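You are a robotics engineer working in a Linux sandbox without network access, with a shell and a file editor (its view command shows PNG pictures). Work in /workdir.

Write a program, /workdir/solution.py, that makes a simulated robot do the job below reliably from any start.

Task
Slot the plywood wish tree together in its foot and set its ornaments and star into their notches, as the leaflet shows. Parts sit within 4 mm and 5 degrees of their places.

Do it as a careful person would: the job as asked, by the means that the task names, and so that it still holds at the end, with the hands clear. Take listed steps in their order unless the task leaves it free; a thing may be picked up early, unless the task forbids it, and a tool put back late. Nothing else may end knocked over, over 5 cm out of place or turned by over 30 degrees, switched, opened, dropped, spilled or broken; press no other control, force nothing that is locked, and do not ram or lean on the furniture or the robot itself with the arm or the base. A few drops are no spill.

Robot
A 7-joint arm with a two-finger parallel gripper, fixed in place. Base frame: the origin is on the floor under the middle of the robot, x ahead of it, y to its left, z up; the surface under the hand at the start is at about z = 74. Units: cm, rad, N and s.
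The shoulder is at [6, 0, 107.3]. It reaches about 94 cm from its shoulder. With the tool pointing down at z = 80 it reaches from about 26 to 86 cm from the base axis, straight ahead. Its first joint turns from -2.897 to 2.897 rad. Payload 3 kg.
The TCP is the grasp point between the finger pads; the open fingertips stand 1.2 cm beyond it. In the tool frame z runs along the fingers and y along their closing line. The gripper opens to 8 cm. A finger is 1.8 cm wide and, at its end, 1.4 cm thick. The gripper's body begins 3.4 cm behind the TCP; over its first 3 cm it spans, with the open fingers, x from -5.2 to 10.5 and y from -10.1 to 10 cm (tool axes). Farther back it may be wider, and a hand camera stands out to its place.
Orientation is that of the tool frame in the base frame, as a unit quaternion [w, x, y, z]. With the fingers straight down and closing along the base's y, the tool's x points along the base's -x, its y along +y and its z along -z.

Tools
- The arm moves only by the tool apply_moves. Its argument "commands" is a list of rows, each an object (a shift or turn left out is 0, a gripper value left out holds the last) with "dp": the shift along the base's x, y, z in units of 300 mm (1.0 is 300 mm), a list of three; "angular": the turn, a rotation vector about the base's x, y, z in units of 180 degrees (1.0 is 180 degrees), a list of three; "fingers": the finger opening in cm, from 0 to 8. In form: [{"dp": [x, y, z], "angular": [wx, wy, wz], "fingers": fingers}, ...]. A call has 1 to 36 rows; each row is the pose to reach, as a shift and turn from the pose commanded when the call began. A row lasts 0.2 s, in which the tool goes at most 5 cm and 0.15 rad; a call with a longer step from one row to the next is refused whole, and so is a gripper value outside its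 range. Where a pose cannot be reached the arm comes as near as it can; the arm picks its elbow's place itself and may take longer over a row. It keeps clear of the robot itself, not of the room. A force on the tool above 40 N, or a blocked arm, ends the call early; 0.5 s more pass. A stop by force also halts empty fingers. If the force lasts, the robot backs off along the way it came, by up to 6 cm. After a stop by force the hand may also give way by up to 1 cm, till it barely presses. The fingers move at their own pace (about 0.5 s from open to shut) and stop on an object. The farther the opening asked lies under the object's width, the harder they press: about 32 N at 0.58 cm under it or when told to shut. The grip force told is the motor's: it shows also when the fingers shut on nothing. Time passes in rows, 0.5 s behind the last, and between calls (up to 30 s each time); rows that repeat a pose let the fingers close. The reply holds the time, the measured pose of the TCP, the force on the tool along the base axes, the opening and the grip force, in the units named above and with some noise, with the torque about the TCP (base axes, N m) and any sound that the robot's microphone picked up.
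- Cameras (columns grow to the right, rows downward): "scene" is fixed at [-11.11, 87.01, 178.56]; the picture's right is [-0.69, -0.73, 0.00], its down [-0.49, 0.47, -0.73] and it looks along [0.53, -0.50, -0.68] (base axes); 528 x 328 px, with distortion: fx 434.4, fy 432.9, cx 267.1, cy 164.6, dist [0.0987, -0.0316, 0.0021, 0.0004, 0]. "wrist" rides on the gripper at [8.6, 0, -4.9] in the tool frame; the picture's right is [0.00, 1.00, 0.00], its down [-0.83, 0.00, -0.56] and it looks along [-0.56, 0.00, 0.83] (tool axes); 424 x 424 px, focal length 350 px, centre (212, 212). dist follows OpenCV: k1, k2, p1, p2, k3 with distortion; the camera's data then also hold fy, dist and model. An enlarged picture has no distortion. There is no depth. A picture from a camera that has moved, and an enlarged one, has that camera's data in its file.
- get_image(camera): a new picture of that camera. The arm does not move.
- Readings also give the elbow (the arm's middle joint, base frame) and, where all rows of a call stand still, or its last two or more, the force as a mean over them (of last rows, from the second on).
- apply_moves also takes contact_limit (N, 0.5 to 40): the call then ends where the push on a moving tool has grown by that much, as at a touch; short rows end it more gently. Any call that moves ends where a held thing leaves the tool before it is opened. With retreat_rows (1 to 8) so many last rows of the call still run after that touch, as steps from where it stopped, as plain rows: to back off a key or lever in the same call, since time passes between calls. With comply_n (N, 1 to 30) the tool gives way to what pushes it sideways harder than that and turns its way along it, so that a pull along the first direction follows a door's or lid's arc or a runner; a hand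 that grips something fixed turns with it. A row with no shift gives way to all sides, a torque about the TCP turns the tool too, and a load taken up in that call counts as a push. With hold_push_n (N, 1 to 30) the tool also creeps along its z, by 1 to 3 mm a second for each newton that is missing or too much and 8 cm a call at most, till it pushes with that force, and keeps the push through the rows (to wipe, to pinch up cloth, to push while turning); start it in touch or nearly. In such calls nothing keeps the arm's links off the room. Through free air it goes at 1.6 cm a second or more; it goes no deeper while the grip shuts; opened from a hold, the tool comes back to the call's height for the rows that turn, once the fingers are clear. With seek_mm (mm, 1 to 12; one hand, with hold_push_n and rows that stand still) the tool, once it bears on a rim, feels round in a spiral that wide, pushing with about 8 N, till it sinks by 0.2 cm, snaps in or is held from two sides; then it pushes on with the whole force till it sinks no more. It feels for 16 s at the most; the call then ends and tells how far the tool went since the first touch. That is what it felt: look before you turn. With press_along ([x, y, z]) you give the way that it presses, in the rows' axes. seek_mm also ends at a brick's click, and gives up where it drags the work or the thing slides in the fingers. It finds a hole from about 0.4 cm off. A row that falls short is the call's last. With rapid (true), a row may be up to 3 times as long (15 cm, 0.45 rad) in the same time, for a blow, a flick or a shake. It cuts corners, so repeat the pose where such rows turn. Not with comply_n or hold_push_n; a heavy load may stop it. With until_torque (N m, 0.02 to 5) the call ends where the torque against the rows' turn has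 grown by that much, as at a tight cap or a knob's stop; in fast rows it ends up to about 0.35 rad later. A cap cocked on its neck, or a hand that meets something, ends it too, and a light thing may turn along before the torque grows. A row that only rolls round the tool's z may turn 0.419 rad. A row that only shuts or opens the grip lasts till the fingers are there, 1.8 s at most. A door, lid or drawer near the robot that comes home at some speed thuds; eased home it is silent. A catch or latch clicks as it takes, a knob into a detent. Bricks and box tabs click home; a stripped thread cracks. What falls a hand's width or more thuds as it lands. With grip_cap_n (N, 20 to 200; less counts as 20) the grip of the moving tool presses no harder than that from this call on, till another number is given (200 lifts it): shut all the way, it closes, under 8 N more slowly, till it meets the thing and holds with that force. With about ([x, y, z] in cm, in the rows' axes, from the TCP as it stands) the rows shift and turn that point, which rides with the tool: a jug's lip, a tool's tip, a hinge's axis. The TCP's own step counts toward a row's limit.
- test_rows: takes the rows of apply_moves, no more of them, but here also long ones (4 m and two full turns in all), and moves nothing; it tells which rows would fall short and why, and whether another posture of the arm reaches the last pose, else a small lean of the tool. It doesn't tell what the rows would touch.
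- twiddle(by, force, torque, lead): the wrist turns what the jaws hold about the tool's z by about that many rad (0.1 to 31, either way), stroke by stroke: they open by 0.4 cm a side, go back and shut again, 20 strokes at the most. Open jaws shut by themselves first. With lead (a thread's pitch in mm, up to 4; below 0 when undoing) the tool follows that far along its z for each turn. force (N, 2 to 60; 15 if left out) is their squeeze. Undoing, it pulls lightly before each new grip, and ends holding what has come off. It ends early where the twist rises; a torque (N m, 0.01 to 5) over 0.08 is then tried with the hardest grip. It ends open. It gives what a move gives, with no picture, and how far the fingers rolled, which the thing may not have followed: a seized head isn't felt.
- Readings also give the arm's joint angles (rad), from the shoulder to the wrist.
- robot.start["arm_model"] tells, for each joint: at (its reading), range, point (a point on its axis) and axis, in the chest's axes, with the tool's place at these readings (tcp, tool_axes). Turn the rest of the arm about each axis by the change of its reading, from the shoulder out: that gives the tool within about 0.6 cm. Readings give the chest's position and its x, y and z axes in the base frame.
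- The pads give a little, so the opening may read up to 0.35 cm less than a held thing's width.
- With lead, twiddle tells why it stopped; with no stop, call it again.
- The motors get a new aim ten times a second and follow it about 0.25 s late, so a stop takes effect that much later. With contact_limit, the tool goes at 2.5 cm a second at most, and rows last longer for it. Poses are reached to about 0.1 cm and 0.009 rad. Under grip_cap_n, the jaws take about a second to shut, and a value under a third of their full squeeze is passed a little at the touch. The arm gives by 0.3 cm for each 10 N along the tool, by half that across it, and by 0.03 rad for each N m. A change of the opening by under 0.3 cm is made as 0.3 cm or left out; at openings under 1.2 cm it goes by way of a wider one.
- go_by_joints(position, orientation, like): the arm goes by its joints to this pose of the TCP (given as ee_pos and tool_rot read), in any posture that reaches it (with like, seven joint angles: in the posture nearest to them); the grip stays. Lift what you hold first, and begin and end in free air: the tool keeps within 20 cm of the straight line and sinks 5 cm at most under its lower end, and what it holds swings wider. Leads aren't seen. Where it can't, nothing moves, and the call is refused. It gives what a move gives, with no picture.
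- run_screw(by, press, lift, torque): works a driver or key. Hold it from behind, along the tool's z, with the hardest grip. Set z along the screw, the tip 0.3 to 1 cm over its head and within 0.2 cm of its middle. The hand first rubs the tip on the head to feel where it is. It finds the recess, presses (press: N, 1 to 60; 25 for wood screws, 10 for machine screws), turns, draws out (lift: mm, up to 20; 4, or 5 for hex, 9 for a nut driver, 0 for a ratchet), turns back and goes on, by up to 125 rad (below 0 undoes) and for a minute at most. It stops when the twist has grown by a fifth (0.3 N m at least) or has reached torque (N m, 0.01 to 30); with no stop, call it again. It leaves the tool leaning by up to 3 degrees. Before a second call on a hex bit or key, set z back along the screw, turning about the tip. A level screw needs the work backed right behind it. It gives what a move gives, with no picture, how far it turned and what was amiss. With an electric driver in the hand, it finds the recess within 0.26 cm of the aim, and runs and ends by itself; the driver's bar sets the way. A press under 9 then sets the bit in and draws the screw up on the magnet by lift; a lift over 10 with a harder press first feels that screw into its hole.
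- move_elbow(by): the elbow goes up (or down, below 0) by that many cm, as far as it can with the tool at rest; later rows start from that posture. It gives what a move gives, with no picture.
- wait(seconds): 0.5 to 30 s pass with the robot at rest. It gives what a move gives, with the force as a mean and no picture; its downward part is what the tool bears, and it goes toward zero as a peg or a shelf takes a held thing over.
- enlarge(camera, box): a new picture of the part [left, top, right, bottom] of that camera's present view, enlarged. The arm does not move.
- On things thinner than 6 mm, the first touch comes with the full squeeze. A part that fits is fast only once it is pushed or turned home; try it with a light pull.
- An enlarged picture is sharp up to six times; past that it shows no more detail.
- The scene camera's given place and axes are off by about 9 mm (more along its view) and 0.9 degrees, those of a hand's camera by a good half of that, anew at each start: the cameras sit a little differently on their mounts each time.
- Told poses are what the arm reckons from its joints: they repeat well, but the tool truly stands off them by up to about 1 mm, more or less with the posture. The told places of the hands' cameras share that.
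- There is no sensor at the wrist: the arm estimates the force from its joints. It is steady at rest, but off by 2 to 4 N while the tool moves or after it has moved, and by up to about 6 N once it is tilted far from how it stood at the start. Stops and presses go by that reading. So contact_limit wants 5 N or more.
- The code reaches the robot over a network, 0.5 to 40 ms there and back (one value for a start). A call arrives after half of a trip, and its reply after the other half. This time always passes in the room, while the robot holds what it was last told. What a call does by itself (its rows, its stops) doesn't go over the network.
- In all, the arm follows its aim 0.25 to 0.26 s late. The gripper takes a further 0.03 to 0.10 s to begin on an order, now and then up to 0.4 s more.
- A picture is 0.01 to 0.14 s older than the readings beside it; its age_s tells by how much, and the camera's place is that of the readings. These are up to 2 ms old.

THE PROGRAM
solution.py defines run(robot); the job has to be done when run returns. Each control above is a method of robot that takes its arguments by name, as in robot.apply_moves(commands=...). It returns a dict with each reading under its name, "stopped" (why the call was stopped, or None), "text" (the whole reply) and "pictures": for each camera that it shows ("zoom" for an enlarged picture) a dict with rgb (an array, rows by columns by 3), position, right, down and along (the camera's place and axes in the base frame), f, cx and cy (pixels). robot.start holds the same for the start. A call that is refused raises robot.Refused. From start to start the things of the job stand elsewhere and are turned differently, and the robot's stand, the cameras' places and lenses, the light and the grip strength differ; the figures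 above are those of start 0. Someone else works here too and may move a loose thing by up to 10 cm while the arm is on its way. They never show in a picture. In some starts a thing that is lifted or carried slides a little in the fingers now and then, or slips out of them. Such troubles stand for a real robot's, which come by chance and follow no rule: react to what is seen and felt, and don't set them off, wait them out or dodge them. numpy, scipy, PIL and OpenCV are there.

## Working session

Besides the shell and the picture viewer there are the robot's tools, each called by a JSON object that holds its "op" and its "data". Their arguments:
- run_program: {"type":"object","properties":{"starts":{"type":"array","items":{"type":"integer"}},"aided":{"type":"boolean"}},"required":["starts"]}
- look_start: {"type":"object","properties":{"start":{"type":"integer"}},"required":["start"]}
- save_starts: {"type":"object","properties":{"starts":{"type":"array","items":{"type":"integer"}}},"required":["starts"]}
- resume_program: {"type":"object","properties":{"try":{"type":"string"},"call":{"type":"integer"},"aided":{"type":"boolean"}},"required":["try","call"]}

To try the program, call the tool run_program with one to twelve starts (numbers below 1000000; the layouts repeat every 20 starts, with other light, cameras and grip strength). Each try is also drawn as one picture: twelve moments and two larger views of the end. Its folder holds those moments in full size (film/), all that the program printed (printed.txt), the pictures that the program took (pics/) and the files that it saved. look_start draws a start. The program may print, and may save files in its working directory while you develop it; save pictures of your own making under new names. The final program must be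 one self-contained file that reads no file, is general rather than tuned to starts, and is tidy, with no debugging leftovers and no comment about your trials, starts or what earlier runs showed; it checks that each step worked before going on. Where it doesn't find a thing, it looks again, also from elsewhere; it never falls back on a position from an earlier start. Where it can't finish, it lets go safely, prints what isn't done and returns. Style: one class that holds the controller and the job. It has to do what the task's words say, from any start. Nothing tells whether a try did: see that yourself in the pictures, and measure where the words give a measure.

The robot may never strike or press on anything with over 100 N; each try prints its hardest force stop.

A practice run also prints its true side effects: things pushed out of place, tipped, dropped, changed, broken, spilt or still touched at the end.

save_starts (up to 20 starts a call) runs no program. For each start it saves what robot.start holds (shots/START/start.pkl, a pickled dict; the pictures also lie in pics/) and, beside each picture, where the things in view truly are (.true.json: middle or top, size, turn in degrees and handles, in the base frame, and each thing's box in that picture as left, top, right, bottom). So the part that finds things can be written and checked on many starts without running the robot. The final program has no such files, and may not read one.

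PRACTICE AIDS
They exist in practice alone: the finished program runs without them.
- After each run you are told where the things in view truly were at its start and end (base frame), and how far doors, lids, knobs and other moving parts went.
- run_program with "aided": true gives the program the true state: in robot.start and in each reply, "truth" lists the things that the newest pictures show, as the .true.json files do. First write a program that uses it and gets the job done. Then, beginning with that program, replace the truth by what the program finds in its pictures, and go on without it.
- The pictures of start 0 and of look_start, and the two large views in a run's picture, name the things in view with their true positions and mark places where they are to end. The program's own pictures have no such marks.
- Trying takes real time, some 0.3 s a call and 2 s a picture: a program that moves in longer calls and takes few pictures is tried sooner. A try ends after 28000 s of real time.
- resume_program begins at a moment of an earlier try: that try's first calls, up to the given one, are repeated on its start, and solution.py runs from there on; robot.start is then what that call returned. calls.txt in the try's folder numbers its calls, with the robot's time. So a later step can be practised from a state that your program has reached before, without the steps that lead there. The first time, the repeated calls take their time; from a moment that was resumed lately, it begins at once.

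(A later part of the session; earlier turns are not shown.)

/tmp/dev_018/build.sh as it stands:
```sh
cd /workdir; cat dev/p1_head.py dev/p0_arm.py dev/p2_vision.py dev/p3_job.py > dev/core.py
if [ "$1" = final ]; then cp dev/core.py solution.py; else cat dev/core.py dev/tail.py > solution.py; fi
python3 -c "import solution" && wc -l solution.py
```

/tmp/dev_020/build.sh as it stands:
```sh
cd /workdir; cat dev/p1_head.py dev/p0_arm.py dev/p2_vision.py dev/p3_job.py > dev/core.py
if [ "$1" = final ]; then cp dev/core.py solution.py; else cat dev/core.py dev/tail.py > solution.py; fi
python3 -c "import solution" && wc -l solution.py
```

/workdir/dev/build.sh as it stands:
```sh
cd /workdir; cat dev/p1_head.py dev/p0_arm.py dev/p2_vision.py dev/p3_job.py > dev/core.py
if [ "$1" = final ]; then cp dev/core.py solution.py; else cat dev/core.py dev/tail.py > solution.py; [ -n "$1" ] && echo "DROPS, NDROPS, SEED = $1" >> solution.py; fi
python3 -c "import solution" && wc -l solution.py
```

```bash
cd /workdir; sed -n 1,430p dev/p3_job.py
```

```text
    # ------------------------------------------------------------------ looking about

    def prospect(self, tool):
        """What the camera would see from a pose of the open hand, less the picture itself."""
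        start = self.robot.start['pictures']['wrist']
        return SimpleNamespace(rgb=start['rgb'], camera=tool @ self.camera_in_tool, f=start['f'],
                               centre=np.array([start['cx'], start['cy']]), fingers=self.fingers(tool, 8))

    def snap(self, *things, margin=1.5):
        """A wrist picture, enlarged to show the things."""
        if things:
            lens = self.prospect(self.tool())
            size = len(lens.rgb)
            points = np.vstack([apply(thing.pose, thing.shape.cloud[::7]) for thing in things])
            pixels = np.clip(self.project(lens, points), 0, size)
            distance = np.linalg.norm(points - lens.camera[:3, 3], axis=1).mean()
            side = int(max(np.ptp(pixels, axis=0).max() + 2 * margin * lens.f / distance, size / 5))
            if side < 0.95 * size:
                left, top = np.clip((pixels.min(0) + pixels.max(0) - side) / 2, 0, size - side).astype(int).tolist()
                reply = self.robot.enlarge(camera='wrist', box=[left, top, left + side, top + side])
                return self.make_view(reply['pictures']['zoom'])
        return self.make_view(self.robot.get_image(camera='wrist')['pictures']['wrist'])

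    def viewpoint(self, point, heading, pitch, distance):
        """The pose of the hand from which the camera looks at the point; a pitch of 0 is straight down."""
        axes = turn('z', heading) @ turn('y', CAMERA_PITCH - pitch) @ DOWNWARD
        camera = axes @ self.camera_in_tool
        return shifted(axes, point - distance * camera[:3, 2] - camera[:3, 3])

    def look_from(self, tools):
        """Takes the empty hand to the first of the poses that is free, and opens it out of the camera's way."""
        tool = next((tool for tool in tools if self.feasible([tool], 8, least=2.5)), None)
        if tool is None:
            raise NoWay('found no place to look from')
        self.travel(tool)
        if self.opening < 8:
            self.set_fingers(8)

    def look_at(self, point, heading, pitch, distance):
        """Brings the camera to look at the point, from as near the wanted side as is free."""
        toward_front = np.copysign(1, wrap(self.azimuth(point) - heading))
        changes = sorted(product((0, 0.25, 0.5, 0.9, -0.5), (0, 0.2, -0.2, 0.4, -0.4, -0.6), (0, 6, 14)),
                         key=lambda change: np.abs(change) @ (4, 3, 0.1))
        self.look_from(self.viewpoint(point, heading + toward_front * swing, pitch - steeper, distance + farther)
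                       for swing, steeper, farther in changes)

    def look_at_face(self, part, avoid=()):
        """Brings the camera to where most of the part's face shows, but not to where the views were taken."""
        middle, shape = middle_of(part), part.shape
        rim = shape.rim[thin_out(len(shape.rim), 40)]

        def merit(tool):
            view = self.prospect(tool)
            sight = view.camera[:3, 3] - middle
            frontal = sight @ part.pose[:3, 2] / np.linalg.norm(sight)
            points = apply(part.pose, np.c_[rim, np.full(len(rim), np.sign(frontal) * shape.half)])
            tried = any(np.linalg.norm((view.camera - old.camera)[:3, 3]) < 13 for old in avoid)
            effort = np.linalg.norm(sight) / 3 + np.linalg.norm(self.stance(tool)[3:] - self.stance(self.aim)[3:])
            return self.visible(view, points, part).mean() * min(abs(frontal), 0.6) - 0.025 * effort - tried

        self.look_from(sorted((self.viewpoint(middle, heading, pitch, distance + shape.radius)
                               for heading, pitch, distance
                               in product(np.arange(16) * np.pi / 8, (0.3, 0.6, 0.85, 1.1), (20, 28))),
                              key=merit, reverse=True))

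    def facing(self, direction, point):
        """The heading along or against the direction that looks away from the robot at the point."""
        ahead = self.azimuth(point) + 0.15
        return ahead + wrap(2 * (bearing(direction) - ahead)) / 2

    def lookouts(self, middle, spread):
        """Pictures of the table's far and near part from high up, ever farther to both sides of an azimuth."""
        for swing, pitch in product(sorted(np.arange(spread, -spread - 0.1, -0.5), key=abs), (0.7, 0.3)):
            if abs(middle + swing) < 2.1:
                with suppress(NoWay):
                    self.look_from([self.perch(middle + swing, middle + swing, pitch)])
                    yield self.snap()

    def looks_round(self, spot):
        """Pictures of a spot from ever more sides; no two rounds take quite the same."""
        for swing, pitch in ((0, 0.45), (0.9, 0.45), (-0.9, 0.45), (1.8, 0.6), (0.4, 0.9), (-0.4, 0.9), (-1.8, 0.6)):
            with suppress(NoWay):
                heading = self.azimuth(spot) + swing + self.random.uniform(-0.2, 0.2)
                self.look_at(np.append(spot[:2], self.table), heading, pitch, 40)
                yield self.snap()

    def of_kind(self, *kinds):
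        return [thing for thing in self.things if thing.kind in kinds]

    def forget(self, *things):
        self.things = [thing for thing in self.things if not among(thing, things)]

    def wanted(self, kind):
        """How many parts of the kind are not accounted for."""
        return sum(seat.kind == kind for seat in self.seats) - len(self.of_kind(kind))

    def best_match(self, kind, views, resting, near=None, least=0.65):
        matches = [self.detect(kind, view, resting, near or (self.shoulder, 100)) for view in views]
        return max((m for m in matches if m and m.quality > least), key=lambda m: m.quality, default=None)

    def measure_foot(self, foot, view):
        """Fits the foot, taking care that its long slot is not mistaken for the short one."""
        trials = [new_thing('foot', foot.pose @ turn('z', angle)) for angle in (0, np.pi / 2)]
        self.forget(foot)
        for trial in trials:
            self.fit([trial], [view], FREE, reach=1.5)
            trial.quality = self.fit([trial], [view], FREE, reach=0.3)
        self.things.append(foot)
        return max(trials, key=lambda trial: trial.quality)

    def calibrate(self, foot):
        """Looks at the foot from several sides to place both it and the camera exactly."""
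        sightings = []
        for swing, pitch, distance in ((0, 0.6, 28), (0.8, 0.8, 28), (0, 0.1, 28), (-0.7, 0.8, 28), (0, 1.1, 26)):
            self.look_at(foot.pose[:3, 3] + UP, self.azimuth(foot.pose[:3, 3]) + swing, pitch, distance)
            view = self.snap(foot, margin=2.5)
            seen = self.measure_foot(foot, view)
            if seen.quality < 0.7:
                return False
            if sightings and seen.pose[:3, 0] @ foot.pose[:3, 0] < 0:
                seen.pose = seen.pose @ turn('z', np.pi)
            foot.pose = seen.pose
            sightings.append((view.camera, inverse(self.eye(view)) @ seen.pose))
        return self.solve_camera(foot, sightings) < 2

    def add_part(self, part):
        """Notes a part, and the holder under it if it is a panel that stands upright."""
        self.things.append(part)
        if part.kind in PANELS and part.pose[2, 1] > 0.98:
            place = pose((*part.pose[:2, 3], self.table + 1.2)) @ turn('z', bearing(part.pose[:3, 0]))
            self.forget(*(holder for holder in self.of_kind('holder')
                          if np.linalg.norm((holder.pose - place)[:3, 3]) < 7))
            part.stand = new_thing('holder', place)
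            self.things.append(part.stand)

    def examine(self, hint):
        """Looks closely at what may be a part, from two sides, and notes the part if it is one."""
        middle, normal, radius = middle_of(hint), hint.pose[:3, 2], hint.shape.radius
        heading, pitch = (self.facing(normal, middle), 0.8) if abs(normal[2]) < 0.5 else (self.azimuth(middle), 0.4)
        views = []
        self.things.append(hint)
        try:
            for swing in (0.45, -0.45):
                self.look_at(middle, heading + swing, pitch, 17 + 1.7 * radius)
                views.append(self.snap(hint, margin=3))
        finally:
            self.forget(hint)
        trials = [hint, *filter(None, (self.detect(hint.kind, view, FALLEN, (middle, radius + 3)) for view in views))]
        for trial in trials:
            trial.quality = self.fit([trial], views, FREE, reach=0.1 * radius + 0.3)
        part = max(trials, key=lambda trial: trial.quality)
        if part.quality > 0.6:
            heights = apply(part.pose, np.c_[part.shape.outline, np.zeros(len(part.shape.outline))])[:, 2]
            if np.abs(heights - self.table - PLY / 2).max() < 0.35:
                face = FACES[int(part.pose[2, 2] < 0)]
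                part.pose = pose((*part.pose[:2, 3], self.table + PLY / 2)) @ turn('z', bearing((part.pose @ face)[:3, 0]))
            self.add_part(part)

    def read_rack(self, hint):
        """Looks at a rack from its front and notes it and the ornaments that stand in it."""
        middle = hint.pose[:3, 3]
        self.look_at(middle + UP, self.facing(hint.pose[:3, 1], middle), 0.85, 33)
        view = self.snap()
        racks = [self.best_match(kind, [view], FLAT, (middle, 8), least=0.55)
                 for kind in RACK_SLOTS if not self.of_kind(kind)]
        rack = max(filter(None, racks), key=lambda match: match.quality ** 2 * match.shape.radius, default=None)
        if rack:
            self.things.append(rack)
            view = self.snap(rack)
            for x in RACK_SLOTS[rack.kind]:
                trials = [new_thing(kind, rack.pose @ pose((x, 0, -0.1)) @ SIDE_ON)
                          for kind in ORNAMENTS if self.wanted(kind)]
                for trial in trials:
                    trial.quality, trial.stand = self.fit([trial], [view], IN_SLOT, reach=0.4), rack
                self.things += sorted((t for t in trials if t.quality > 0.65), key=lambda t: t.quality)[-1:]

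    def find_racks(self, view):
        for kind in RACK_SLOTS:
            hint = not self.of_kind(kind) and self.best_match(kind, [view], FLAT, least=0.65)
            if hint:
                self.read_rack(hint)

    def follow_stands(self, view):
        """Measures again the racks and holders that the view shows; a rack that has gone is forgotten."""
        for stand in self.of_kind('holder', *RACK_SLOTS):
            group = [stand] + [thing for thing in self.things if thing.stand is stand]
            before = [thing.pose for thing in group]
            edges = self.find_edges(stand, view, 0.1)
            if edges and len(edges[0]) > 200 and self.fit(group, [view], SWUNG, reach=2.0) < 0.55:
                for thing, place in zip(group, before):
                    thing.pose = place
                if stand.kind in RACK_SLOTS and self.fit(group, [view], NUDGED, reach=0.3) < 0.3:
                    self.forget(*group)

    def survey(self):
        """Finds the foot, the leaflet and the parts in their holders and racks."""
        self.things = []
        self.move(shifted(self.aim, UP * max(0, self.table + 44 - self.aim[2, 3])), pace=4)
        matches = (self.best_match('foot', [view], FLAT, least=0.7)
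                   for view in self.lookouts(self.azimuth(self.aim[:3, 3]), 2.0))
        foot = next(filter(None, matches), None)
        if foot is None:
            raise RuntimeError('the foot is not to be seen')
        self.things.append(foot)
        self.overview = list(self.lookouts(self.azimuth(foot.pose[:3, 3]), 0.5))
        views = self.overview[::2]
        self.things += filter(None, [self.best_match('leaflet', views, LEANING, (foot.pose[:3, 3], 45))])
        self.things += filter(None, [self.best_match(kind, views, STANDING, least=0.4) for kind in PANELS])
        if not self.calibrate(foot):
            raise RuntimeError('the foot did not stay where it was seen')
        self.foot = foot
        for thing in self.of_kind('leaflet'):
            self.fit([thing], views, ON_TABLE, reach=1.5)
        for hint in self.of_kind(*PANELS):
            self.forget(hint)
            if self.fit([hint], views, UPRIGHT, reach=1.0) > 0.7:
                self.add_part(hint)
            else:
                self.examine(hint)
        for view in self.overview[::-1]:
            self.find_racks(view)

    def search_seat(self, seat):
        """Looks whether a missing part has landed in or on a seat."""
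        place = self.seat_pose(seat)
        self.look_at_face(new_thing(seat.kind, place))
        trials = [new_thing(seat.kind, shifted(place, height * UP)) for height in np.arange(0, seat.gates[0], 1.4)]
        view = self.snap(*trials, margin=3)
        for trial in trials:
            trial.quality = self.fit([trial], [view], FREE, reach=1.0)
        part = max(trials, key=lambda trial: trial.quality)
        if part.quality > 0.6:
            self.things.append(part)
            self.judge(seat, part)

    def search(self, kind):
        """Looks for a missing part, first where the last trouble was and then all over the table."""
        spot = self.foot.pose[:3, 3] if self.trouble_spot is None else self.trouble_spot
        for seat in self.seats:
            near = np.linalg.norm((self.seat_pose(seat)[:3, 3] - spot)[:2]) < 4
            if seat.kind == kind and not seat.part and near and self.wanted(kind):
                self.search_seat(seat)
        near_views = self.looks_round(spot)
        middle = self.foot.pose[:3, 3]
        views = chain(islice(near_views, 3), self.lookouts(self.azimuth(middle), 1.0), near_views,
                      self.looks_round(middle))
        while self.wanted(kind):
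            view = next(views, None)
            if view is None:
                self.turn_anyhow(1.6)
                raise RuntimeError(f'a {kind} is not to be found')
            self.follow_stands(view)
            self.find_racks(view)
            hint = self.wanted(kind) and self.best_match(kind, [view], FALLEN, least=0.35)
            if hint:
                with suppress(NoWay):
                    self.examine(hint)

    # ------------------------------------------------------------------ the tree

    def tree(self):
        return [self.foot] + [seat.part for seat in self.seats if seat.part]

    def seat_pose(self, seat):
        return self.foot.pose @ seat.offset if seat.on_tree else seat.offset

    def set_tree(self, place):
        self.foot.pose = place
        for seat in self.seats:
            if seat.part:
                seat.part.pose = self.seat_pose(seat)

    def fit_tree(self, views, freedom, reach):
        """Measures where the tree stands; leaves it where it was and gives False if it does not match."""
        before = self.foot.pose
        self.set_tree(pose((*before[:2, 3], self.table + 1.3)) @ turn('z', bearing(before[:3, 0])))
        matched = self.fit(self.tree(), views, freedom, reach=reach) > 0.55
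        self.set_tree(self.foot.pose if matched else before)
        return matched

    def inspect(self):
        """Looks at the tree between two branches and measures it."""
        middle = self.foot.pose[:3, 3]
        ahead = self.azimuth(middle) + 0.1
        heading = ahead + wrap(4 * (bearing(self.foot.pose[:3, 0]) + np.pi / 4 - ahead)) / 4
        self.look_at(middle + 7 * UP, heading, 0.9, 31)
        view = self.snap(*self.tree())
        self.tree_in_doubt = not (self.fit_tree([view], SWUNG, 1.5) and self.fit_tree([view], NUDGED, 0.5))
        if self.tree_in_doubt:
            raise RuntimeError('the tree is not where it was')

    def find_tree(self):
        """Finds the tree again after it may have been moved."""
        spot = self.foot.pose[:3, 3]
        for view in islice(self.looks_round(spot), 4):
            tree = self.tree()
            self.forget(*tree)
            hint = self.best_match('foot', [view], FLAT, (spot, 16), least=0.3)
            self.things += tree
            places = [self.foot.pose] + [hint.pose @ turn('z', k * np.pi / 2) for k in range(4) if hint]
            ranked = []
            for place in places:
                self.set_tree(place)
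                quality = self.fit(tree, [view], ON_TABLE, reach=1.5)
                twist = np.linalg.norm(rotation_vector(inverse(places[0]) @ self.foot.pose))
                ranked.append((quality - 0.01 * twist, self.foot.pose))
            quality, place = max(ranked, key=lambda entry: entry[0])
            self.set_tree(place if quality > 0.6 else places[0])
            if quality > 0.6:
                return self.inspect()
        raise RuntimeError('the tree is not to be found')

    def judge(self, seat, part):
        """Counts the seat as filled if the part, as measured, sits well within what is allowed."""
        place = self.seat_pose(seat)
        off = inverse(place @ FACES[int(place[:3, 0] @ part.pose[:3, 0] < 0)]) @ part.pose
        distance = np.linalg.norm(apply(off, part.shape.centre) - part.shape.centre)
        seat.checked = distance < 0.4 and np.linalg.norm(rotation_vector(off)) < np.radians(3.5)
        seat.part = part if seat.checked else None
        if seat.checked:
            part.pose = place
        return seat.checked

    def check_seat(self, seat):
        """Makes sure that a part sits in its seat, looking from a second side if it seems not to."""
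        part, views, seen = seat.part, [], None
        for _ in range(2):
            seat.part, part.pose = part, self.seat_pose(seat)
            self.look_at_face(part, avoid=views)
            views.append(self.snap(*self.tree()))
            self.tree_in_doubt = not self.fit_tree(views[-1:], NUDGED, 0.8)
            if self.tree_in_doubt:
                raise RuntimeError('the tree is not where it was')
            if self.fit([part], [self.snap(part)], IN_SEAT, reach=0.6) > 0.6:
                seen = part.pose
                if self.judge(seat, part):
                    return
        seat.part = None
        if seen is None:
            self.mislay(part)
        else:
            part.pose = seen
        raise RuntimeError(f'the {part.kind} does not sit in its place')

    def near_tree(self, points):
        """Whether any of the points lies where the tree sweeps as it turns."""
        return np.linalg.norm((points - self.foot.pose[:3, 3])[:, :2], axis=1).min() < 11

    def covers_foot(self, part):
        cloud = apply(part.pose, part.shape.cloud)
        return part.kind in PANELS and self.gap(cloud, np.zeros(len(cloud)), [self.foot]) < 0.5

    def doubt_tree(self):
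        self.tree_in_doubt = True
        for seat in self.seats:
            seat.checked = False

    def turn_path(self, angle, shift):
        """Motions of the tree that turn it about its middle; it slides easily only while it turns."""
        middle = self.foot.pose[:3, 3]
        count = int(abs(angle) / 0.06) + 4
        angles = angle * (1 - np.cos(np.arange(1, count + 1) * np.pi / count)) / 2
        return [pose(middle + shift * min(1, 3.5 * abs(a) / (np.linalg.norm(shift) + 1e-9))) @ turn('z', a)
                @ pose(-middle) for a in angles]

    def roomy_shifts(self, angle):
        """The shifts with which the tree turns past its neighbours, those with the most room first."""
        tree = self.tree()
        others = [thing for thing in self.things if not among(thing, tree)]
        cloud = np.vstack([apply(thing.pose, thing.shape.cloud[::3]) for thing in tree])
        cloud = cloud[np.linalg.norm(cloud[:, :2] - self.foot.pose[:2, 3], axis=1) > 6.5]
        rooms = np.array([min(0.8, *(self.gap(apply(motion, cloud), np.zeros(len(cloud)), others)
                                     for motion in self.turn_path(angle, shift)[1::3])) for shift in SHIFTS])
        return [SHIFTS[k] for k in np.argsort(0.05 * np.linalg.norm(SHIFTS, axis=1) - rooms)
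                if rooms[k] > min(0.2, rooms.max() - 0.15)]

    def turning_hold(self, path):
        """A hold on the tree's top with which the hand can follow the path, or None."""
        handle = self.tree()[:3][-1]
        for tilt, face in product((0, 10, -10), FACES):
            grip = turning_grip(handle.shape.outline[:, 1].max(), tilt)
            tools = [motion @ handle.pose @ face @ grip.tool for motion in [np.eye(4)] + path]
            headings = [self.stance(tool)[6] for tool in tools]
            poses = [tools[0] @ pose((0, 0, -4)), tools[-1] @ pose((0, 0, -4))] + tools[::5]
            if np.abs(np.diff(headings)).max() < 1 and self.feasible(poses, grip.opening, [handle]):
                return handle, grip, face
        return None

    def turn_tree(self, angle, shift):
        """Turns the tree on the table; gives False if the hand cannot do so."""
        hold = len(self.tree()) > 1 and self.turning_hold(self.turn_path(angle, shift))
        if not hold:
            return False
        handle, grip, face = hold
        self.doubt_tree()
        self.approach(handle, grip, face)
        self.close_on(handle, grip)
        start, before = self.aim, self.foot.pose
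        try:
            self.follow([motion @ start for motion in self.turn_path(angle, shift)])
        finally:
            self.set_tree(self.aim @ inverse(start) @ before)
            self.let_go(grip)
        for part in self.of_kind(*OUTLINES):
            if not part.stand and not among(part, self.tree()) and self.near_tree(apply(part.pose, part.shape.cloud)):
                self.mislay(part)
        self.inspect()
        return True

    def turn_anyhow(self, angle):
        """Turns the tree either way, to bring out what it hides."""
        if self.tree_in_doubt and len(self.tree()) > 1:
            self.find_tree()
        return any(self.turn_tree(way, shift) for way in (angle, -angle) for shift in self.roomy_shifts(way))

    # ------------------------------------------------------------------ choosing

    def feasible(self, tools, opening, spared=(), least=0.2):
        return (all(self.clearance(tool, opening, spared) > least for tool in tools)
                and all(self.posture(tool) is not None for tool in tools))

    def room_to_take(self, part, grip, face, spared):
        """Whether the open hand can come down round the part and lift it."""
        tool = part.pose @ face @ grip.tool
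        poses = tool, tool @ pose((0, 0, -2)), tool @ pose((0, 0, -4)), shifted(tool, grip.lift * UP)
        return tool[2, 2] < -0.45 and self.feasible(poses, grip.opening, spared, -0.1)

    def tries(self, tool):
        """How often a part has been taken with the hand in much this pose; a second time means trouble."""
```

```bash
cd /workdir; sed -n 431,900p dev/p3_job.py
```

```text
        return sum(np.abs(tool - tried)[:3, :3].max() < 0.1 and np.linalg.norm((tool - tried)[:3, 3]) < 1.5
                   for tried in self.tried_grips)

    def holds(self, parts):
        """The ways to take one of the parts if the tree is out of the way, the best first.

        Each is the part, the grip, and the side that the hand comes from.
        """
        found = []
        for part in parts:
            upright, spared = part.pose[2, 1], [part] + self.tree()
            for (rank, grip), face in product(enumerate(GRIPS[part.kind]), FACES):
                suited = upright < 0.94 if grip.shallow else upright > 0.5
                if suited and self.room_to_take(part, grip, face @ grip.rock, spared):
                    tool = part.pose @ face @ grip.rock @ grip.tool
                    tight = not grip.shallow and self.clearance(tool, grip.opening, spared) < 0.08
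                    cost = 20 * tight + rank + self.awkwardness(tool) + 30 * self.tries(tool)
                    found.append((cost, part, grip, face @ grip.rock))
        return [hold[1:] for hold in sorted(found, key=lambda hold: hold[0])]

    def rescue_grips(self, part):
        """Holds from above on a part that lies anyhow, the best first; they only serve to move it."""
        inner = np.c_[part.shape.inner, np.zeros(len(part.shape.inner))]
        highest = inner[apply(part.pose, inner)[:, 2].argmax()]
        pinches = [((x, y, 0), turn('z', np.radians(spin))[:3, 0], width) for x, y, spin, width in PINCHES[part.kind]]
        pinches.append((0.8 * highest + 0.2 * part.shape.centre, UP, PLY))
        pads = (0, 0), (0, 0.55), (0, -0.55), (0.45, 0.65), (-0.45, -0.65)
        found = []
        for (rank, (middle, line, width)), sign, share, (lean, aside) in product(
                enumerate(pinches), (1, -1), (1, 0.5, 0), pads):
            line = sign * part.pose[:3, :3] @ line
            slope = np.arcsin(np.clip(line[2], -1, 1))
            skew = abs(slope) * (1 - share)
            axes = turn('z', bearing(line) - np.pi / 2) @ turn('x', slope * share) @ turn('y', lean) @ DOWNWARD
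            tool = shifted(axes, apply(part.pose, middle)) @ pose((aside, 0, width / 2 * np.sin(skew) - 1.02))
            cost = rank / 2 + 2 * skew + abs(lean) + abs(aside) + 0.3 * self.awkwardness(tool)
            if skew < 0.5:
                found.append((cost + 3 * self.tries(tool), new_grip(inverse(part.pose) @ tool, width, min(8, width + 1), shallow=True)))
        return (grip for _, grip in sorted(found, key=lambda entry: entry[0])
                if self.room_to_take(part, grip, FACES[0], ()))

    def drags(self, part):
        """Ways to draw a fallen part into the open: a pose of the shut fingertips on its face, and the pull."""
        shape, others = part.shape, [thing for thing in self.things if thing is not part]
        cloud = apply(part.pose, shape.cloud[::3])

        def merit(pull):
            rooms = [self.gap(cloud + share * pull, np.zeros(len(cloud)), others) for share in (0.15, 0.4, 0.7, 1)]
            return sum(rooms) + 10 * min(0, *rooms) + 3 * self.is_bare_table(cloud + pull)

        inner = shape.inner[thin_out(len(shape.inner), 14)]
        spots = apply(part.pose, np.c_[inner, np.full(len(inner), np.copysign(shape.half, part.pose[2, 2]))])
        tips = self.hand_points(0)[0]
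        tips = tips[tips[:, 2] > 1.1]
        hands = []
        for (lean, roll), heading in product(LEANS, np.arange(12) * np.pi / 6):
            axes = turn('z', heading) @ turn('y', lean) @ turn('x', roll) @ DOWNWARD
            points = apply(axes, tips)
            lowest = points[points[:, 2] < points[:, 2].min() + 0.02].mean(0)
            hands.append(shifted(axes, 0.4 * UP - lowest))
        for pull in sorted(PULLS, key=merit, reverse=True)[:3]:
            for spot in sorted(spots, key=lambda spot: np.linalg.norm(spot - middle_of(part) - pull / 10)):
                for tool in (shifted(hand, spot) for hand in hands if spot[2] < self.table + 5.5):
                    poses = tool, tool @ pose((0, 0, -4)), shifted(tool, pull / 2), shifted(tool, pull)
                    if self.feasible(poses, 0, [part], 0.15):
                        yield tool, pull

    def way_in(self, seat, part, tool_on_part, opening):
        """The seat's pose, turned to the side from which a part so held can be set in, or None."""
        ways = []
        for face in FACES:
            place = self.seat_pose(seat) @ face
            tool = place @ tool_on_part
            poses = tool, shifted(tool, seat.gates[0] * UP), tool @ pose((0, 0, -4))
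            if self.feasible(poses, opening, [part], 0.3 if seat.on_tree and not self.held else 0.0):
                ways.append((self.awkwardness(tool), place))
        return min(ways, key=lambda way: way[0])[1] if ways else None

    def choices(self, seats, holds):
        """For each seat that can be filled as the tree stands: the seat, the part and its hold."""
        for seat in seats:
            ways = {}
            for part, grip, face in holds:
                if part.kind == seat.kind:
                    if id(grip) not in ways:
                        ways[id(grip)] = self.way_in(seat, part, grip.carried, grip.opening)
                    if ways[id(grip)] is not None and self.room_to_take(part, grip, face, [part]):
                        yield seat, part, grip, face
                        break

    def count_choices(self, seats, holds, angle, shift):
        """How many of the seats could be filled if the tree were turned and shifted."""
        before = self.foot.pose
        self.set_tree(self.turn_path(angle, shift)[-1] @ before)
        count = len(list(self.choices(seats, holds)))
        self.set_tree(before)
        return count

    def turns(self, seats, holds):
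        """Angles and shifts of the tree that bring some of the seats within reach, the best first."""
        angles = np.arange(-12, 13) * np.pi / 12
        counts = [self.count_choices(seats, holds, angle, SHIFTS[0]) for angle in angles]
        steady = np.min([counts, counts[-2:-1] + counts[:-1], counts[1:] + counts[1:2]], axis=0)
        ranked = np.argsort(0.3 * np.abs(angles) - counts - steady)
        for k in chain((k for k in ranked if counts[k]), (k for k in ranked if not counts[k])):
            for shift in self.roomy_shifts(angles[k])[:4 if counts[k] else None] if angles[k] else ():
                if self.count_choices(seats, holds, angles[k], shift) >= max(1, steady[k]):
                    yield angles[k], shift

    def is_bare_table(self, points):
        """Whether a picture of the survey showed plain table under all the points."""
        bare = np.zeros(len(points), bool)
        for view in self.overview:
            table = (np.abs(self.codes(view)[..., :2]).max(-1) < 0.09).astype(np.float32)
            bare |= sample(table, self.project(view, points)[None])[0] > 0.5
        return bare.mean() > 0.9

    def lying_places(self):
        """Poses of the hand that lay the held part down, as flat as can be, where it is easy to take again."""
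        part, normal = self.held, self.in_hand[:3, 2]
        others = [thing for thing in self.things if thing is not part]
        slanted = next(grip for grip in GRIPS[part.kind] if grip.shallow)
        laid = turn('y', np.clip(-np.arctan(normal[0] / (normal[2] + 1e-9)), -0.9, 0.9)) @ DOWNWARD
        points, padding = self.hand_points(self.reading['width'], part)
        middle = apply(laid @ self.in_hand, part.shape.centre)
        laid = shifted(laid, (-middle[0], -middle[1], -(apply(laid, points)[:, 2] - padding).min()))
        laid = turn('z', np.pi - bearing((laid @ self.in_hand)[:3, 1])) @ laid
        flat = pose((0, 0, PLY / 2)) @ turn('z', np.pi / 2) @ pose(-part.shape.centre)
        spots = [np.append(self.shoulder[:2], self.table) + radius * turn('z', self.azimuth(middle_of(part)) + swing)[:3, 0]
                 for radius, swing in product(range(32, 72, 4), np.arange(-12, 13) / 10)]
        for spot in sorted(spots, key=lambda spot: np.linalg.norm(spot - middle_of(part))):
            for swing in (0, 0.7, -0.7, 1.4, -1.4):
                frame = pose(spot) @ turn('z', self.azimuth(spot) + swing)
                cloud = apply(frame @ flat, part.shape.cloud[::5])
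                tools = frame @ laid, frame @ flat @ slanted.tool
                if (self.gap(cloud, np.zeros(len(cloud)), others) > 2.0
                        and not self.near_tree(cloud + 0.15 * (self.foot.pose[:3, 3] - spot)) and self.is_bare_table(cloud)
                        and self.feasible([tool @ pose((0, 0, back)) for tool in tools for back in (-0.5, -4)],
                                          slanted.opening + 0.5, [part], 0.0)):
                    yield tools[0]

    # ------------------------------------------------------------------ handling

    def mislay(self, part):
        """Gives up what is known of a part's place, so that it is searched for."""
        self.forget(part)
        self.trouble_spot = middle_of(part)

    def lose(self, part):
        self.held = None
        self.mislay(part)
        raise RuntimeError(f'the {part.kind} slipped out of the fingers')

    def locate(self, part, freedom):
        """Measures a part that is about to be taken; its rack or holder is taken to have moved with it."""
        view, before = self.snap(part), part.pose
        group = [thing for thing in self.things if part.stand and among(part.stand, (thing, thing.stand))]
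        if self.in_sight(part, view) and self.fit([part], [view], freedom, reach=1.0) < 0.55:
            self.mislay(part)
            self.forget(*group)
            raise RuntimeError(f'the {part.kind} is not where it was')
        if np.linalg.norm((part.pose - before)[:2, 3]) > 0.5:
            for thing in group:
                if thing is not part:
                    thing.pose = part.pose @ inverse(before) @ thing.pose

    def approach(self, part, grip, face):
        """Stops short of the part, measures it from there and puts the open fingers round it."""
        for _ in range(3):
            tool = part.pose @ face @ grip.tool
            self.opening = float(grip.opening)
            self.travel(tool @ pose((0, 0, -4)), then=[tool, shifted(tool, grip.lift * UP)])
            if among(part, self.tree()):
                if not self.fit_tree([self.snap()], NUDGED, 0.6):
                    raise RuntimeError('the tree is not where it was')
            else:
                self.locate(part, LYING if grip.shallow else UPRIGHT)
            off = inverse(tool) @ part.pose @ face @ grip.tool
            if np.linalg.norm(off[:3, 3]) < 0.6 and np.linalg.norm(rotation_vector(off)) < 0.08:
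                break
        tool = tool @ off
        self.move(tool @ pose((0, 0, -3)))
        self.move(tool @ pose((0, 0, -1.2)), rest=2)
        tool = shifted(tool, (self.aim - self.tool())[:3, 3] * (1, 1, 0))
        if grip.shallow:
            self.move(shifted(tool, 0.3 * UP), pace=0.5)
            self.move(shifted(tool, -0.3 * UP), pace=0.15, rest=2)
            tool = shifted(self.aim, UP * ((self.tool() - self.aim)[2, 3] + 0.06))
        self.move(tool, pace=0.5)

    def close_on(self, part, grip):
        self.set_fingers(0)
        if self.reading['width'] < 0.4 or abs(self.reading['width'] - grip.width) > 0.45 + grip.shallow:
            self.let_go(grip)
            if not among(part, self.tree()):
                self.mislay(part)
            raise RuntimeError(f'the fingers did not close on the {part.kind} as they should')

    def let_go(self, grip):
        self.held = None
        self.set_fingers(min(8, max(grip.opening, self.reading['width'] + 0.8)))
        self.move(self.aim @ pose((0, 0, -4)))

    def pick(self, part, grip, face):
        self.tried_grips.append(part.pose @ face @ grip.tool)
        self.approach(part, grip, face)
        if part.stand:
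            self.homes[part.kind] = part.pose
        self.close_on(part, grip)
        part.pose, part.stand = part.pose @ face, None
        self.held, self.grip = part, grip
        self.in_hand = inverse(self.tool()) @ part.pose @ grip.tool @ inverse(grip.carried)
        self.move(shifted(self.aim, grip.lift * UP), pace=0.6, rest=2)
        self.measure_held()

    def drag(self, part, tool, pull):
        """Presses lightly on a part with the shut fingertips and draws it over the table."""
        self.tried_grips.append(tool)
        self.opening = 0.0
        self.travel(tool @ pose((0, 0, -4)), then=[tool, shifted(tool, pull)])
        self.move(tool, pace=0.6)
        self.doubt_tree()
        part.pose = shifted(part.pose, pull / 2)
        self.mislay(part)
        self.feel([tool] * 8 + self.line(tool, shifted(tool, pull), pace=0.4, short=True),
                  hold_push_n=6, press_along=(-UP).tolist())
        self.move(self.aim @ pose((0, 0, -4)))

    def free(self, part):
        """Lifts or draws a part out of a place from which it cannot be set in; gives False if neither can be done."""
        grip = next(self.rescue_grips(part), None)
        handled = sum(np.linalg.norm(tool[:3, 3] - middle_of(part)) < part.shape.radius for tool in self.tried_grips)
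        drag = next(self.drags(part), None) if grip is None or handled % 3 == 2 else None
        if drag:
            self.drag(part, *drag)
        elif grip:
            self.pick(part, grip, FACES[0])
        return bool(drag or grip)

    def measure_held(self):
        """Measures how the part sits in the fingers, where it may have slid or swung; gives the view.

        A weak match is trusted only for a small change. The view is None if nothing matches at all.
        """
        part = self.held
        view = self.snap(part, margin=0.8)

        def best_of(view, places, freedom, reach):
            trials = [new_thing(part.kind, place) for place in places]
            for trial in trials:
                trial.quality = self.fit([trial], [view], freedom, view.tool[:3, :3], reach)
            return max(trials, key=lambda trial: trial.quality)

        self.forget(part)
        best = best_of(view, [view.tool @ self.in_hand], IN_HAND, 0.2)
        if best.quality < 0.75:
            wide = self.snap(part, margin=4)
            places = [shifted(wide.tool @ turn('y', swing) @ turn('x', roll), -drop * UP) @ self.in_hand
                      for drop, swing, roll in product((0, 1, 2), (0, 0.3, -0.3, 0.6, -0.6), (0, 0.25, -0.25))]
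            slid = best_of(view, [best_of(wide, places, SLID, 0.8).pose], IN_HAND, 0.2)
            best = slid if slid.quality > best.quality + 0.12 else best
        self.things.append(part)
        change = inverse(view.tool @ self.in_hand) @ best.pose
        slight = np.linalg.norm(change[:3, 3]) < 0.3 and np.linalg.norm(rotation_vector(change)) < 0.06
        if best.quality > (0.5 if slight else 0.65):
            part.pose, self.in_hand = best.pose, inverse(view.tool) @ best.pose
        return view if best.quality > 0.3 else None

    def line_up(self, seat):
        """Measures the held part and the tree below it; gives the seat's pose, facing as the part does."""
        views = [self.measure_held()]
        if views[0] is None:
            raise RuntimeError(f'the {seat.kind} is not seen in the fingers')
        if seat.on_tree:
            views.append(self.snap(self.foot))
            if not self.fit_tree(views, NUDGED, 0.5) and self.in_sight(self.foot, views[1]):
                raise RuntimeError('the tree is not where it was')
        place = self.seat_pose(seat)
        return place @ FACES[int(place[:3, 0] @ self.held.pose[:3, 0] < 0)]

    def sink(self, place, top, bottom):
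        """Lowers the held part over the place in short steps till it meets something.

        Gives its pose over the place while it was free, and whether it met anything.
        """
        tool, lags, free = place @ inverse(self.in_hand), [], []
        for height in [top, top - 0.5, *np.arange(top - 0.95, bottom - 0.1, -0.25)]:
            self.move(shifted(tool, height * UP), pace=0.5, rest=2)
            lags.append(self.held.pose[2, 3] - height)
            if lags[-1] - np.median(lags[:-1] or lags) > 0.17:
                return np.median(free[-4:], axis=0), True
            free.append(inverse(place) @ self.held.pose)
            if len(lags) == 2:
                off = (self.held.pose - place)[:3, 3] * (1, 1, 0)
                twist = rotation_vector(self.held.pose @ inverse(place))[2]
                tool = pose(place[:3, 3] - off) @ turn('z', -0.7 * twist) @ pose(-place[:3, 3]) @ tool
                free = [np.eye(4)]
        return free[-1], False

    def enter(self, seat, top, bottom):
        """Takes the held part through one gate, trying ever farther from where it was blocked before.

        A part that goes into a block has to meet the floor of the slot.
        """
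        narrow = bottom == 0 and (seat.kind in PANELS or not seat.on_tree)
        play = np.array([0.2, 0.035 if narrow else 0.1])
        offsets = np.array(list(product(np.arange(-4, 5) * 0.1, np.arange(-25, 26) * 0.02)))
        chances = np.ones(len(offsets))
        for count in range(36 if narrow else 10):
            place, width = self.line_up(seat), self.reading['width']
            spread = 0.1 + count * np.array([0.003, 0.012])
            x, z = offsets[np.argmax(chances / (1 + ((offsets / spread) ** 2).sum(1)) ** 2)]
            free, met = self.sink(place @ pose((x, 0, z)), top, bottom - 0.55 * narrow)
            tried = free[[0, 2], 3] + (x, z)
            pushed = (inverse(place) @ self.held.pose)[2, 3] - tried[1]
            if abs(self.reading['width'] - width) > 0.08 or not met and bottom == 0:
                self.measure_held()
            height = (self.held.pose - place)[2, 3]
            if narrow and not met:
                raise RuntimeError(f'nothing bears the {seat.kind} where its slot should be')
            if height < 0.45 if bottom == 0 else not met:
                return height
            chances *= 1 - 0.8 * np.exp(-(((offsets - tried) / play) ** 4).sum(1))
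            if not narrow:  # A notch's bevel pushes the part toward the notch.
                chances *= np.where(pushed * (offsets[:, 1] - tried[1]) > 0, 1 + 20 * abs(pushed), 1)
            self.move(shifted(self.aim, (top + 0.2 - height) * UP), pace=0.5, rest=2)
        raise RuntimeError(f'the {seat.kind} does not go in')

    def insert(self, seat):
        """Carries the held part to a seat, sets it in and lets go; on failure it is drawn out again."""
        part = self.held
        for _ in range(3):
            place = self.way_in(seat, part, inverse(self.in_hand), self.grip.opening)
            if place is None:
                raise RuntimeError(f'the {part.kind} cannot be set in as it is held')
            tool = place @ inverse(self.in_hand)
            self.travel(shifted(tool, (seat.gates[0] + 0.3) * UP), then=[tool])
            if np.abs(self.line_up(seat) @ inverse(self.in_hand) - tool)[:3, 3].max() < 0.4:
                break
        try:
            for top, below in zip(seat.gates, seat.gates[1:]):
                height = self.enter(seat, top, top - 2.0)
                self.move(shifted(self.aim, (below + 0.2 - height) * UP), pace=0.6, rest=2)
            self.enter(seat, seat.gates[-1], 0.0)
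        except RuntimeError:
            if self.held:
                self.move(shifted(self.aim, (seat.gates[0] + 0.3 - (part.pose - place)[2, 3]) * UP), pace=0.6)
            raise
        self.move(shifted(self.aim, (self.tool() - self.aim)[2, 3] * UP))
        self.let_go(self.grip)
        part.pose = self.seat_pose(seat)

    def put_down(self):
        """Puts the held part back in its slot or, if it cannot stand as it is held, lays it on the table."""
        part = self.held
        if part.kind in self.homes and not self.grip.shallow:
            home = SimpleNamespace(kind=part.kind, offset=self.homes.pop(part.kind), gates=(2.9,), on_tree=False)
            if self.way_in(home, part, inverse(self.in_hand), self.grip.opening) is not None:
                return self.insert(home)
        tool = next(self.lying_places(), None)
        if tool is None:
            raise RuntimeError(f'there is no place to put the {part.kind} down')
        self.travel(shifted(tool, 2.5 * UP), then=[tool])
        self.sink(tool @ self.in_hand, 2.0, -0.3)
        self.let_go(self.grip)
        self.mislay(part)

    # ------------------------------------------------------------------ the job

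    def fill(self, seat):
        """Sets the held part into its seat on the tree and checks it."""
        part = self.held
        try:
            self.insert(seat)
        except RuntimeError:
            self.doubt_tree()
            raise
        seat.part, seat.checked = part, False
        self.check_seat(seat)

    def advance(self):
        """Does the next thing that the job needs."""
        if self.foot is None:
            return self.survey()
        if self.held:
            return self.put_down()
        step = next((step for step in self.steps if not all(seat.part for seat in step)), [])
        seats = [seat for seat in step if not seat.part]
        for seat in seats:
            if self.wanted(seat.kind):
                return self.search(seat.kind)
        parts = [part for part in self.of_kind(*(seat.kind for seat in seats)) if not among(part, self.tree())]
        if not any(self.covers_foot(part) for part in parts):
            if self.tree_in_doubt:
                self.find_tree()
            for seat in self.seats:
                if seat.part and not seat.checked and len(seats) == len(step):
                    self.check_seat(seat)
        if seats:
            self.set_one(seats, parts)

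    def set_one(self, seats, parts):
        """Sets one of the parts into one of the seats, or clears the way for that."""
        holds = self.holds(parts)
        takeable = [hold[0] for hold in holds if self.room_to_take(*hold, [hold[0]])]
        astray = [part for part in parts if not part.stand
                  and (not among(part, takeable) or self.near_tree(apply(part.pose, part.shape.cloud)))]
        for group in astray, parts:
            for seat, *hold in self.choices(seats, [hold for hold in holds if among(hold[0], group)]):
                self.pick(*hold)
                return self.fill(seat)
            if group is astray and any(self.free(part) for part in astray):
                return
        if not (holds and any(self.turn_tree(*way) for way in self.turns(seats, holds))
                or any(self.free(part) for part in parts) or self.turn_anyhow(0.8)):
            raise RuntimeError('no part of this step can be taken to its place')

    def attempt(self, action):
        try:
            action()
            return True
        except (RuntimeError, self.robot.Refused) as trouble:
            print(f'setback: {trouble}')
            return False

    def set_down_here(self):
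        """Lowers the held part till it meets what is under it, and lets go."""
        lowest = apply(self.held.pose, self.held.shape.cloud)[:, 2].min()
        way = self.line(self.aim, shifted(self.aim, (self.table - 0.5 - lowest) * UP))
        self.feel(way, contact_limit=6)
        self.let_go(self.grip)

    def finish(self):
        """Frees the hand, takes it clear and tells how the job stands."""
        for action in self.put_down, self.put_down, self.set_down_here:
            if self.held:
                self.attempt(action)
        self.attempt(self.rise)
        left = [f'{seat.kind} ({"not checked" if seat.part else "not set"})' for seat in self.seats if not seat.checked]
        print('not done: ' + ', '.join(left) if left else 'the tree is finished')

    def run(self):
        most_filled, rounds, setbacks = 0, 0, 0
        while rounds < 25 and setbacks < 6 and not all(seat.part and seat.checked for seat in self.seats):
            rounds += 1
            setbacks += not self.attempt(self.advance)
            if len(self.tree()) > most_filled:
                most_filled, rounds, setbacks = len(self.tree()), 0, 0
        self.finish()


def run(robot):
    WishTree(robot).run()
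```

```bash
cd /workdir; cp -r dev /tmp/dev_022b; sh dev/build.sh "['bell','ball','parcel','star'], 3, 1"; cat dev/story.py; nproc
```

```text
1768 solution.py
import sys,re,glob
for f in sorted(sum((glob.glob(f'/workdir/runs/{p}*/log.txt') for p in sys.argv[1:]),[])):
    out=[];blocked=0
    for l in open(f):
        t=l.split()
        if len(t)<2: continue
        if t[1]=='>pick': out.append(t[2][:3]+t[3][1:])
        if t[1]=='>put_down': out.append('PD')
        if t[1]=='FORCED': out.append('F')
        if t[1]=='>drag': out.append('DRAG@'+t[0])
        if t[1]=='>turn_tree': out.append('T')
        if t[1]=='>unwind': out.append('U')
        if t[1]=='>examine': out.append('x')
        if t[1]=='!!': out.append('slip' if 'slipped' in l else '[%s %s]'%(t[0],' '.join(t[3:9])))
        if t[1]=='>enter': blocked=0
        if t[1]=='<sink': blocked+=1
        if t[1]=='<enter' and blocked>5: out.append('(%d)'%blocked)
        if t[1]=='<enter' and float(t[2])<0.5: out.append('OK|')
    print(f.split('/')[-2][-3:],' '.join(out))
2
```

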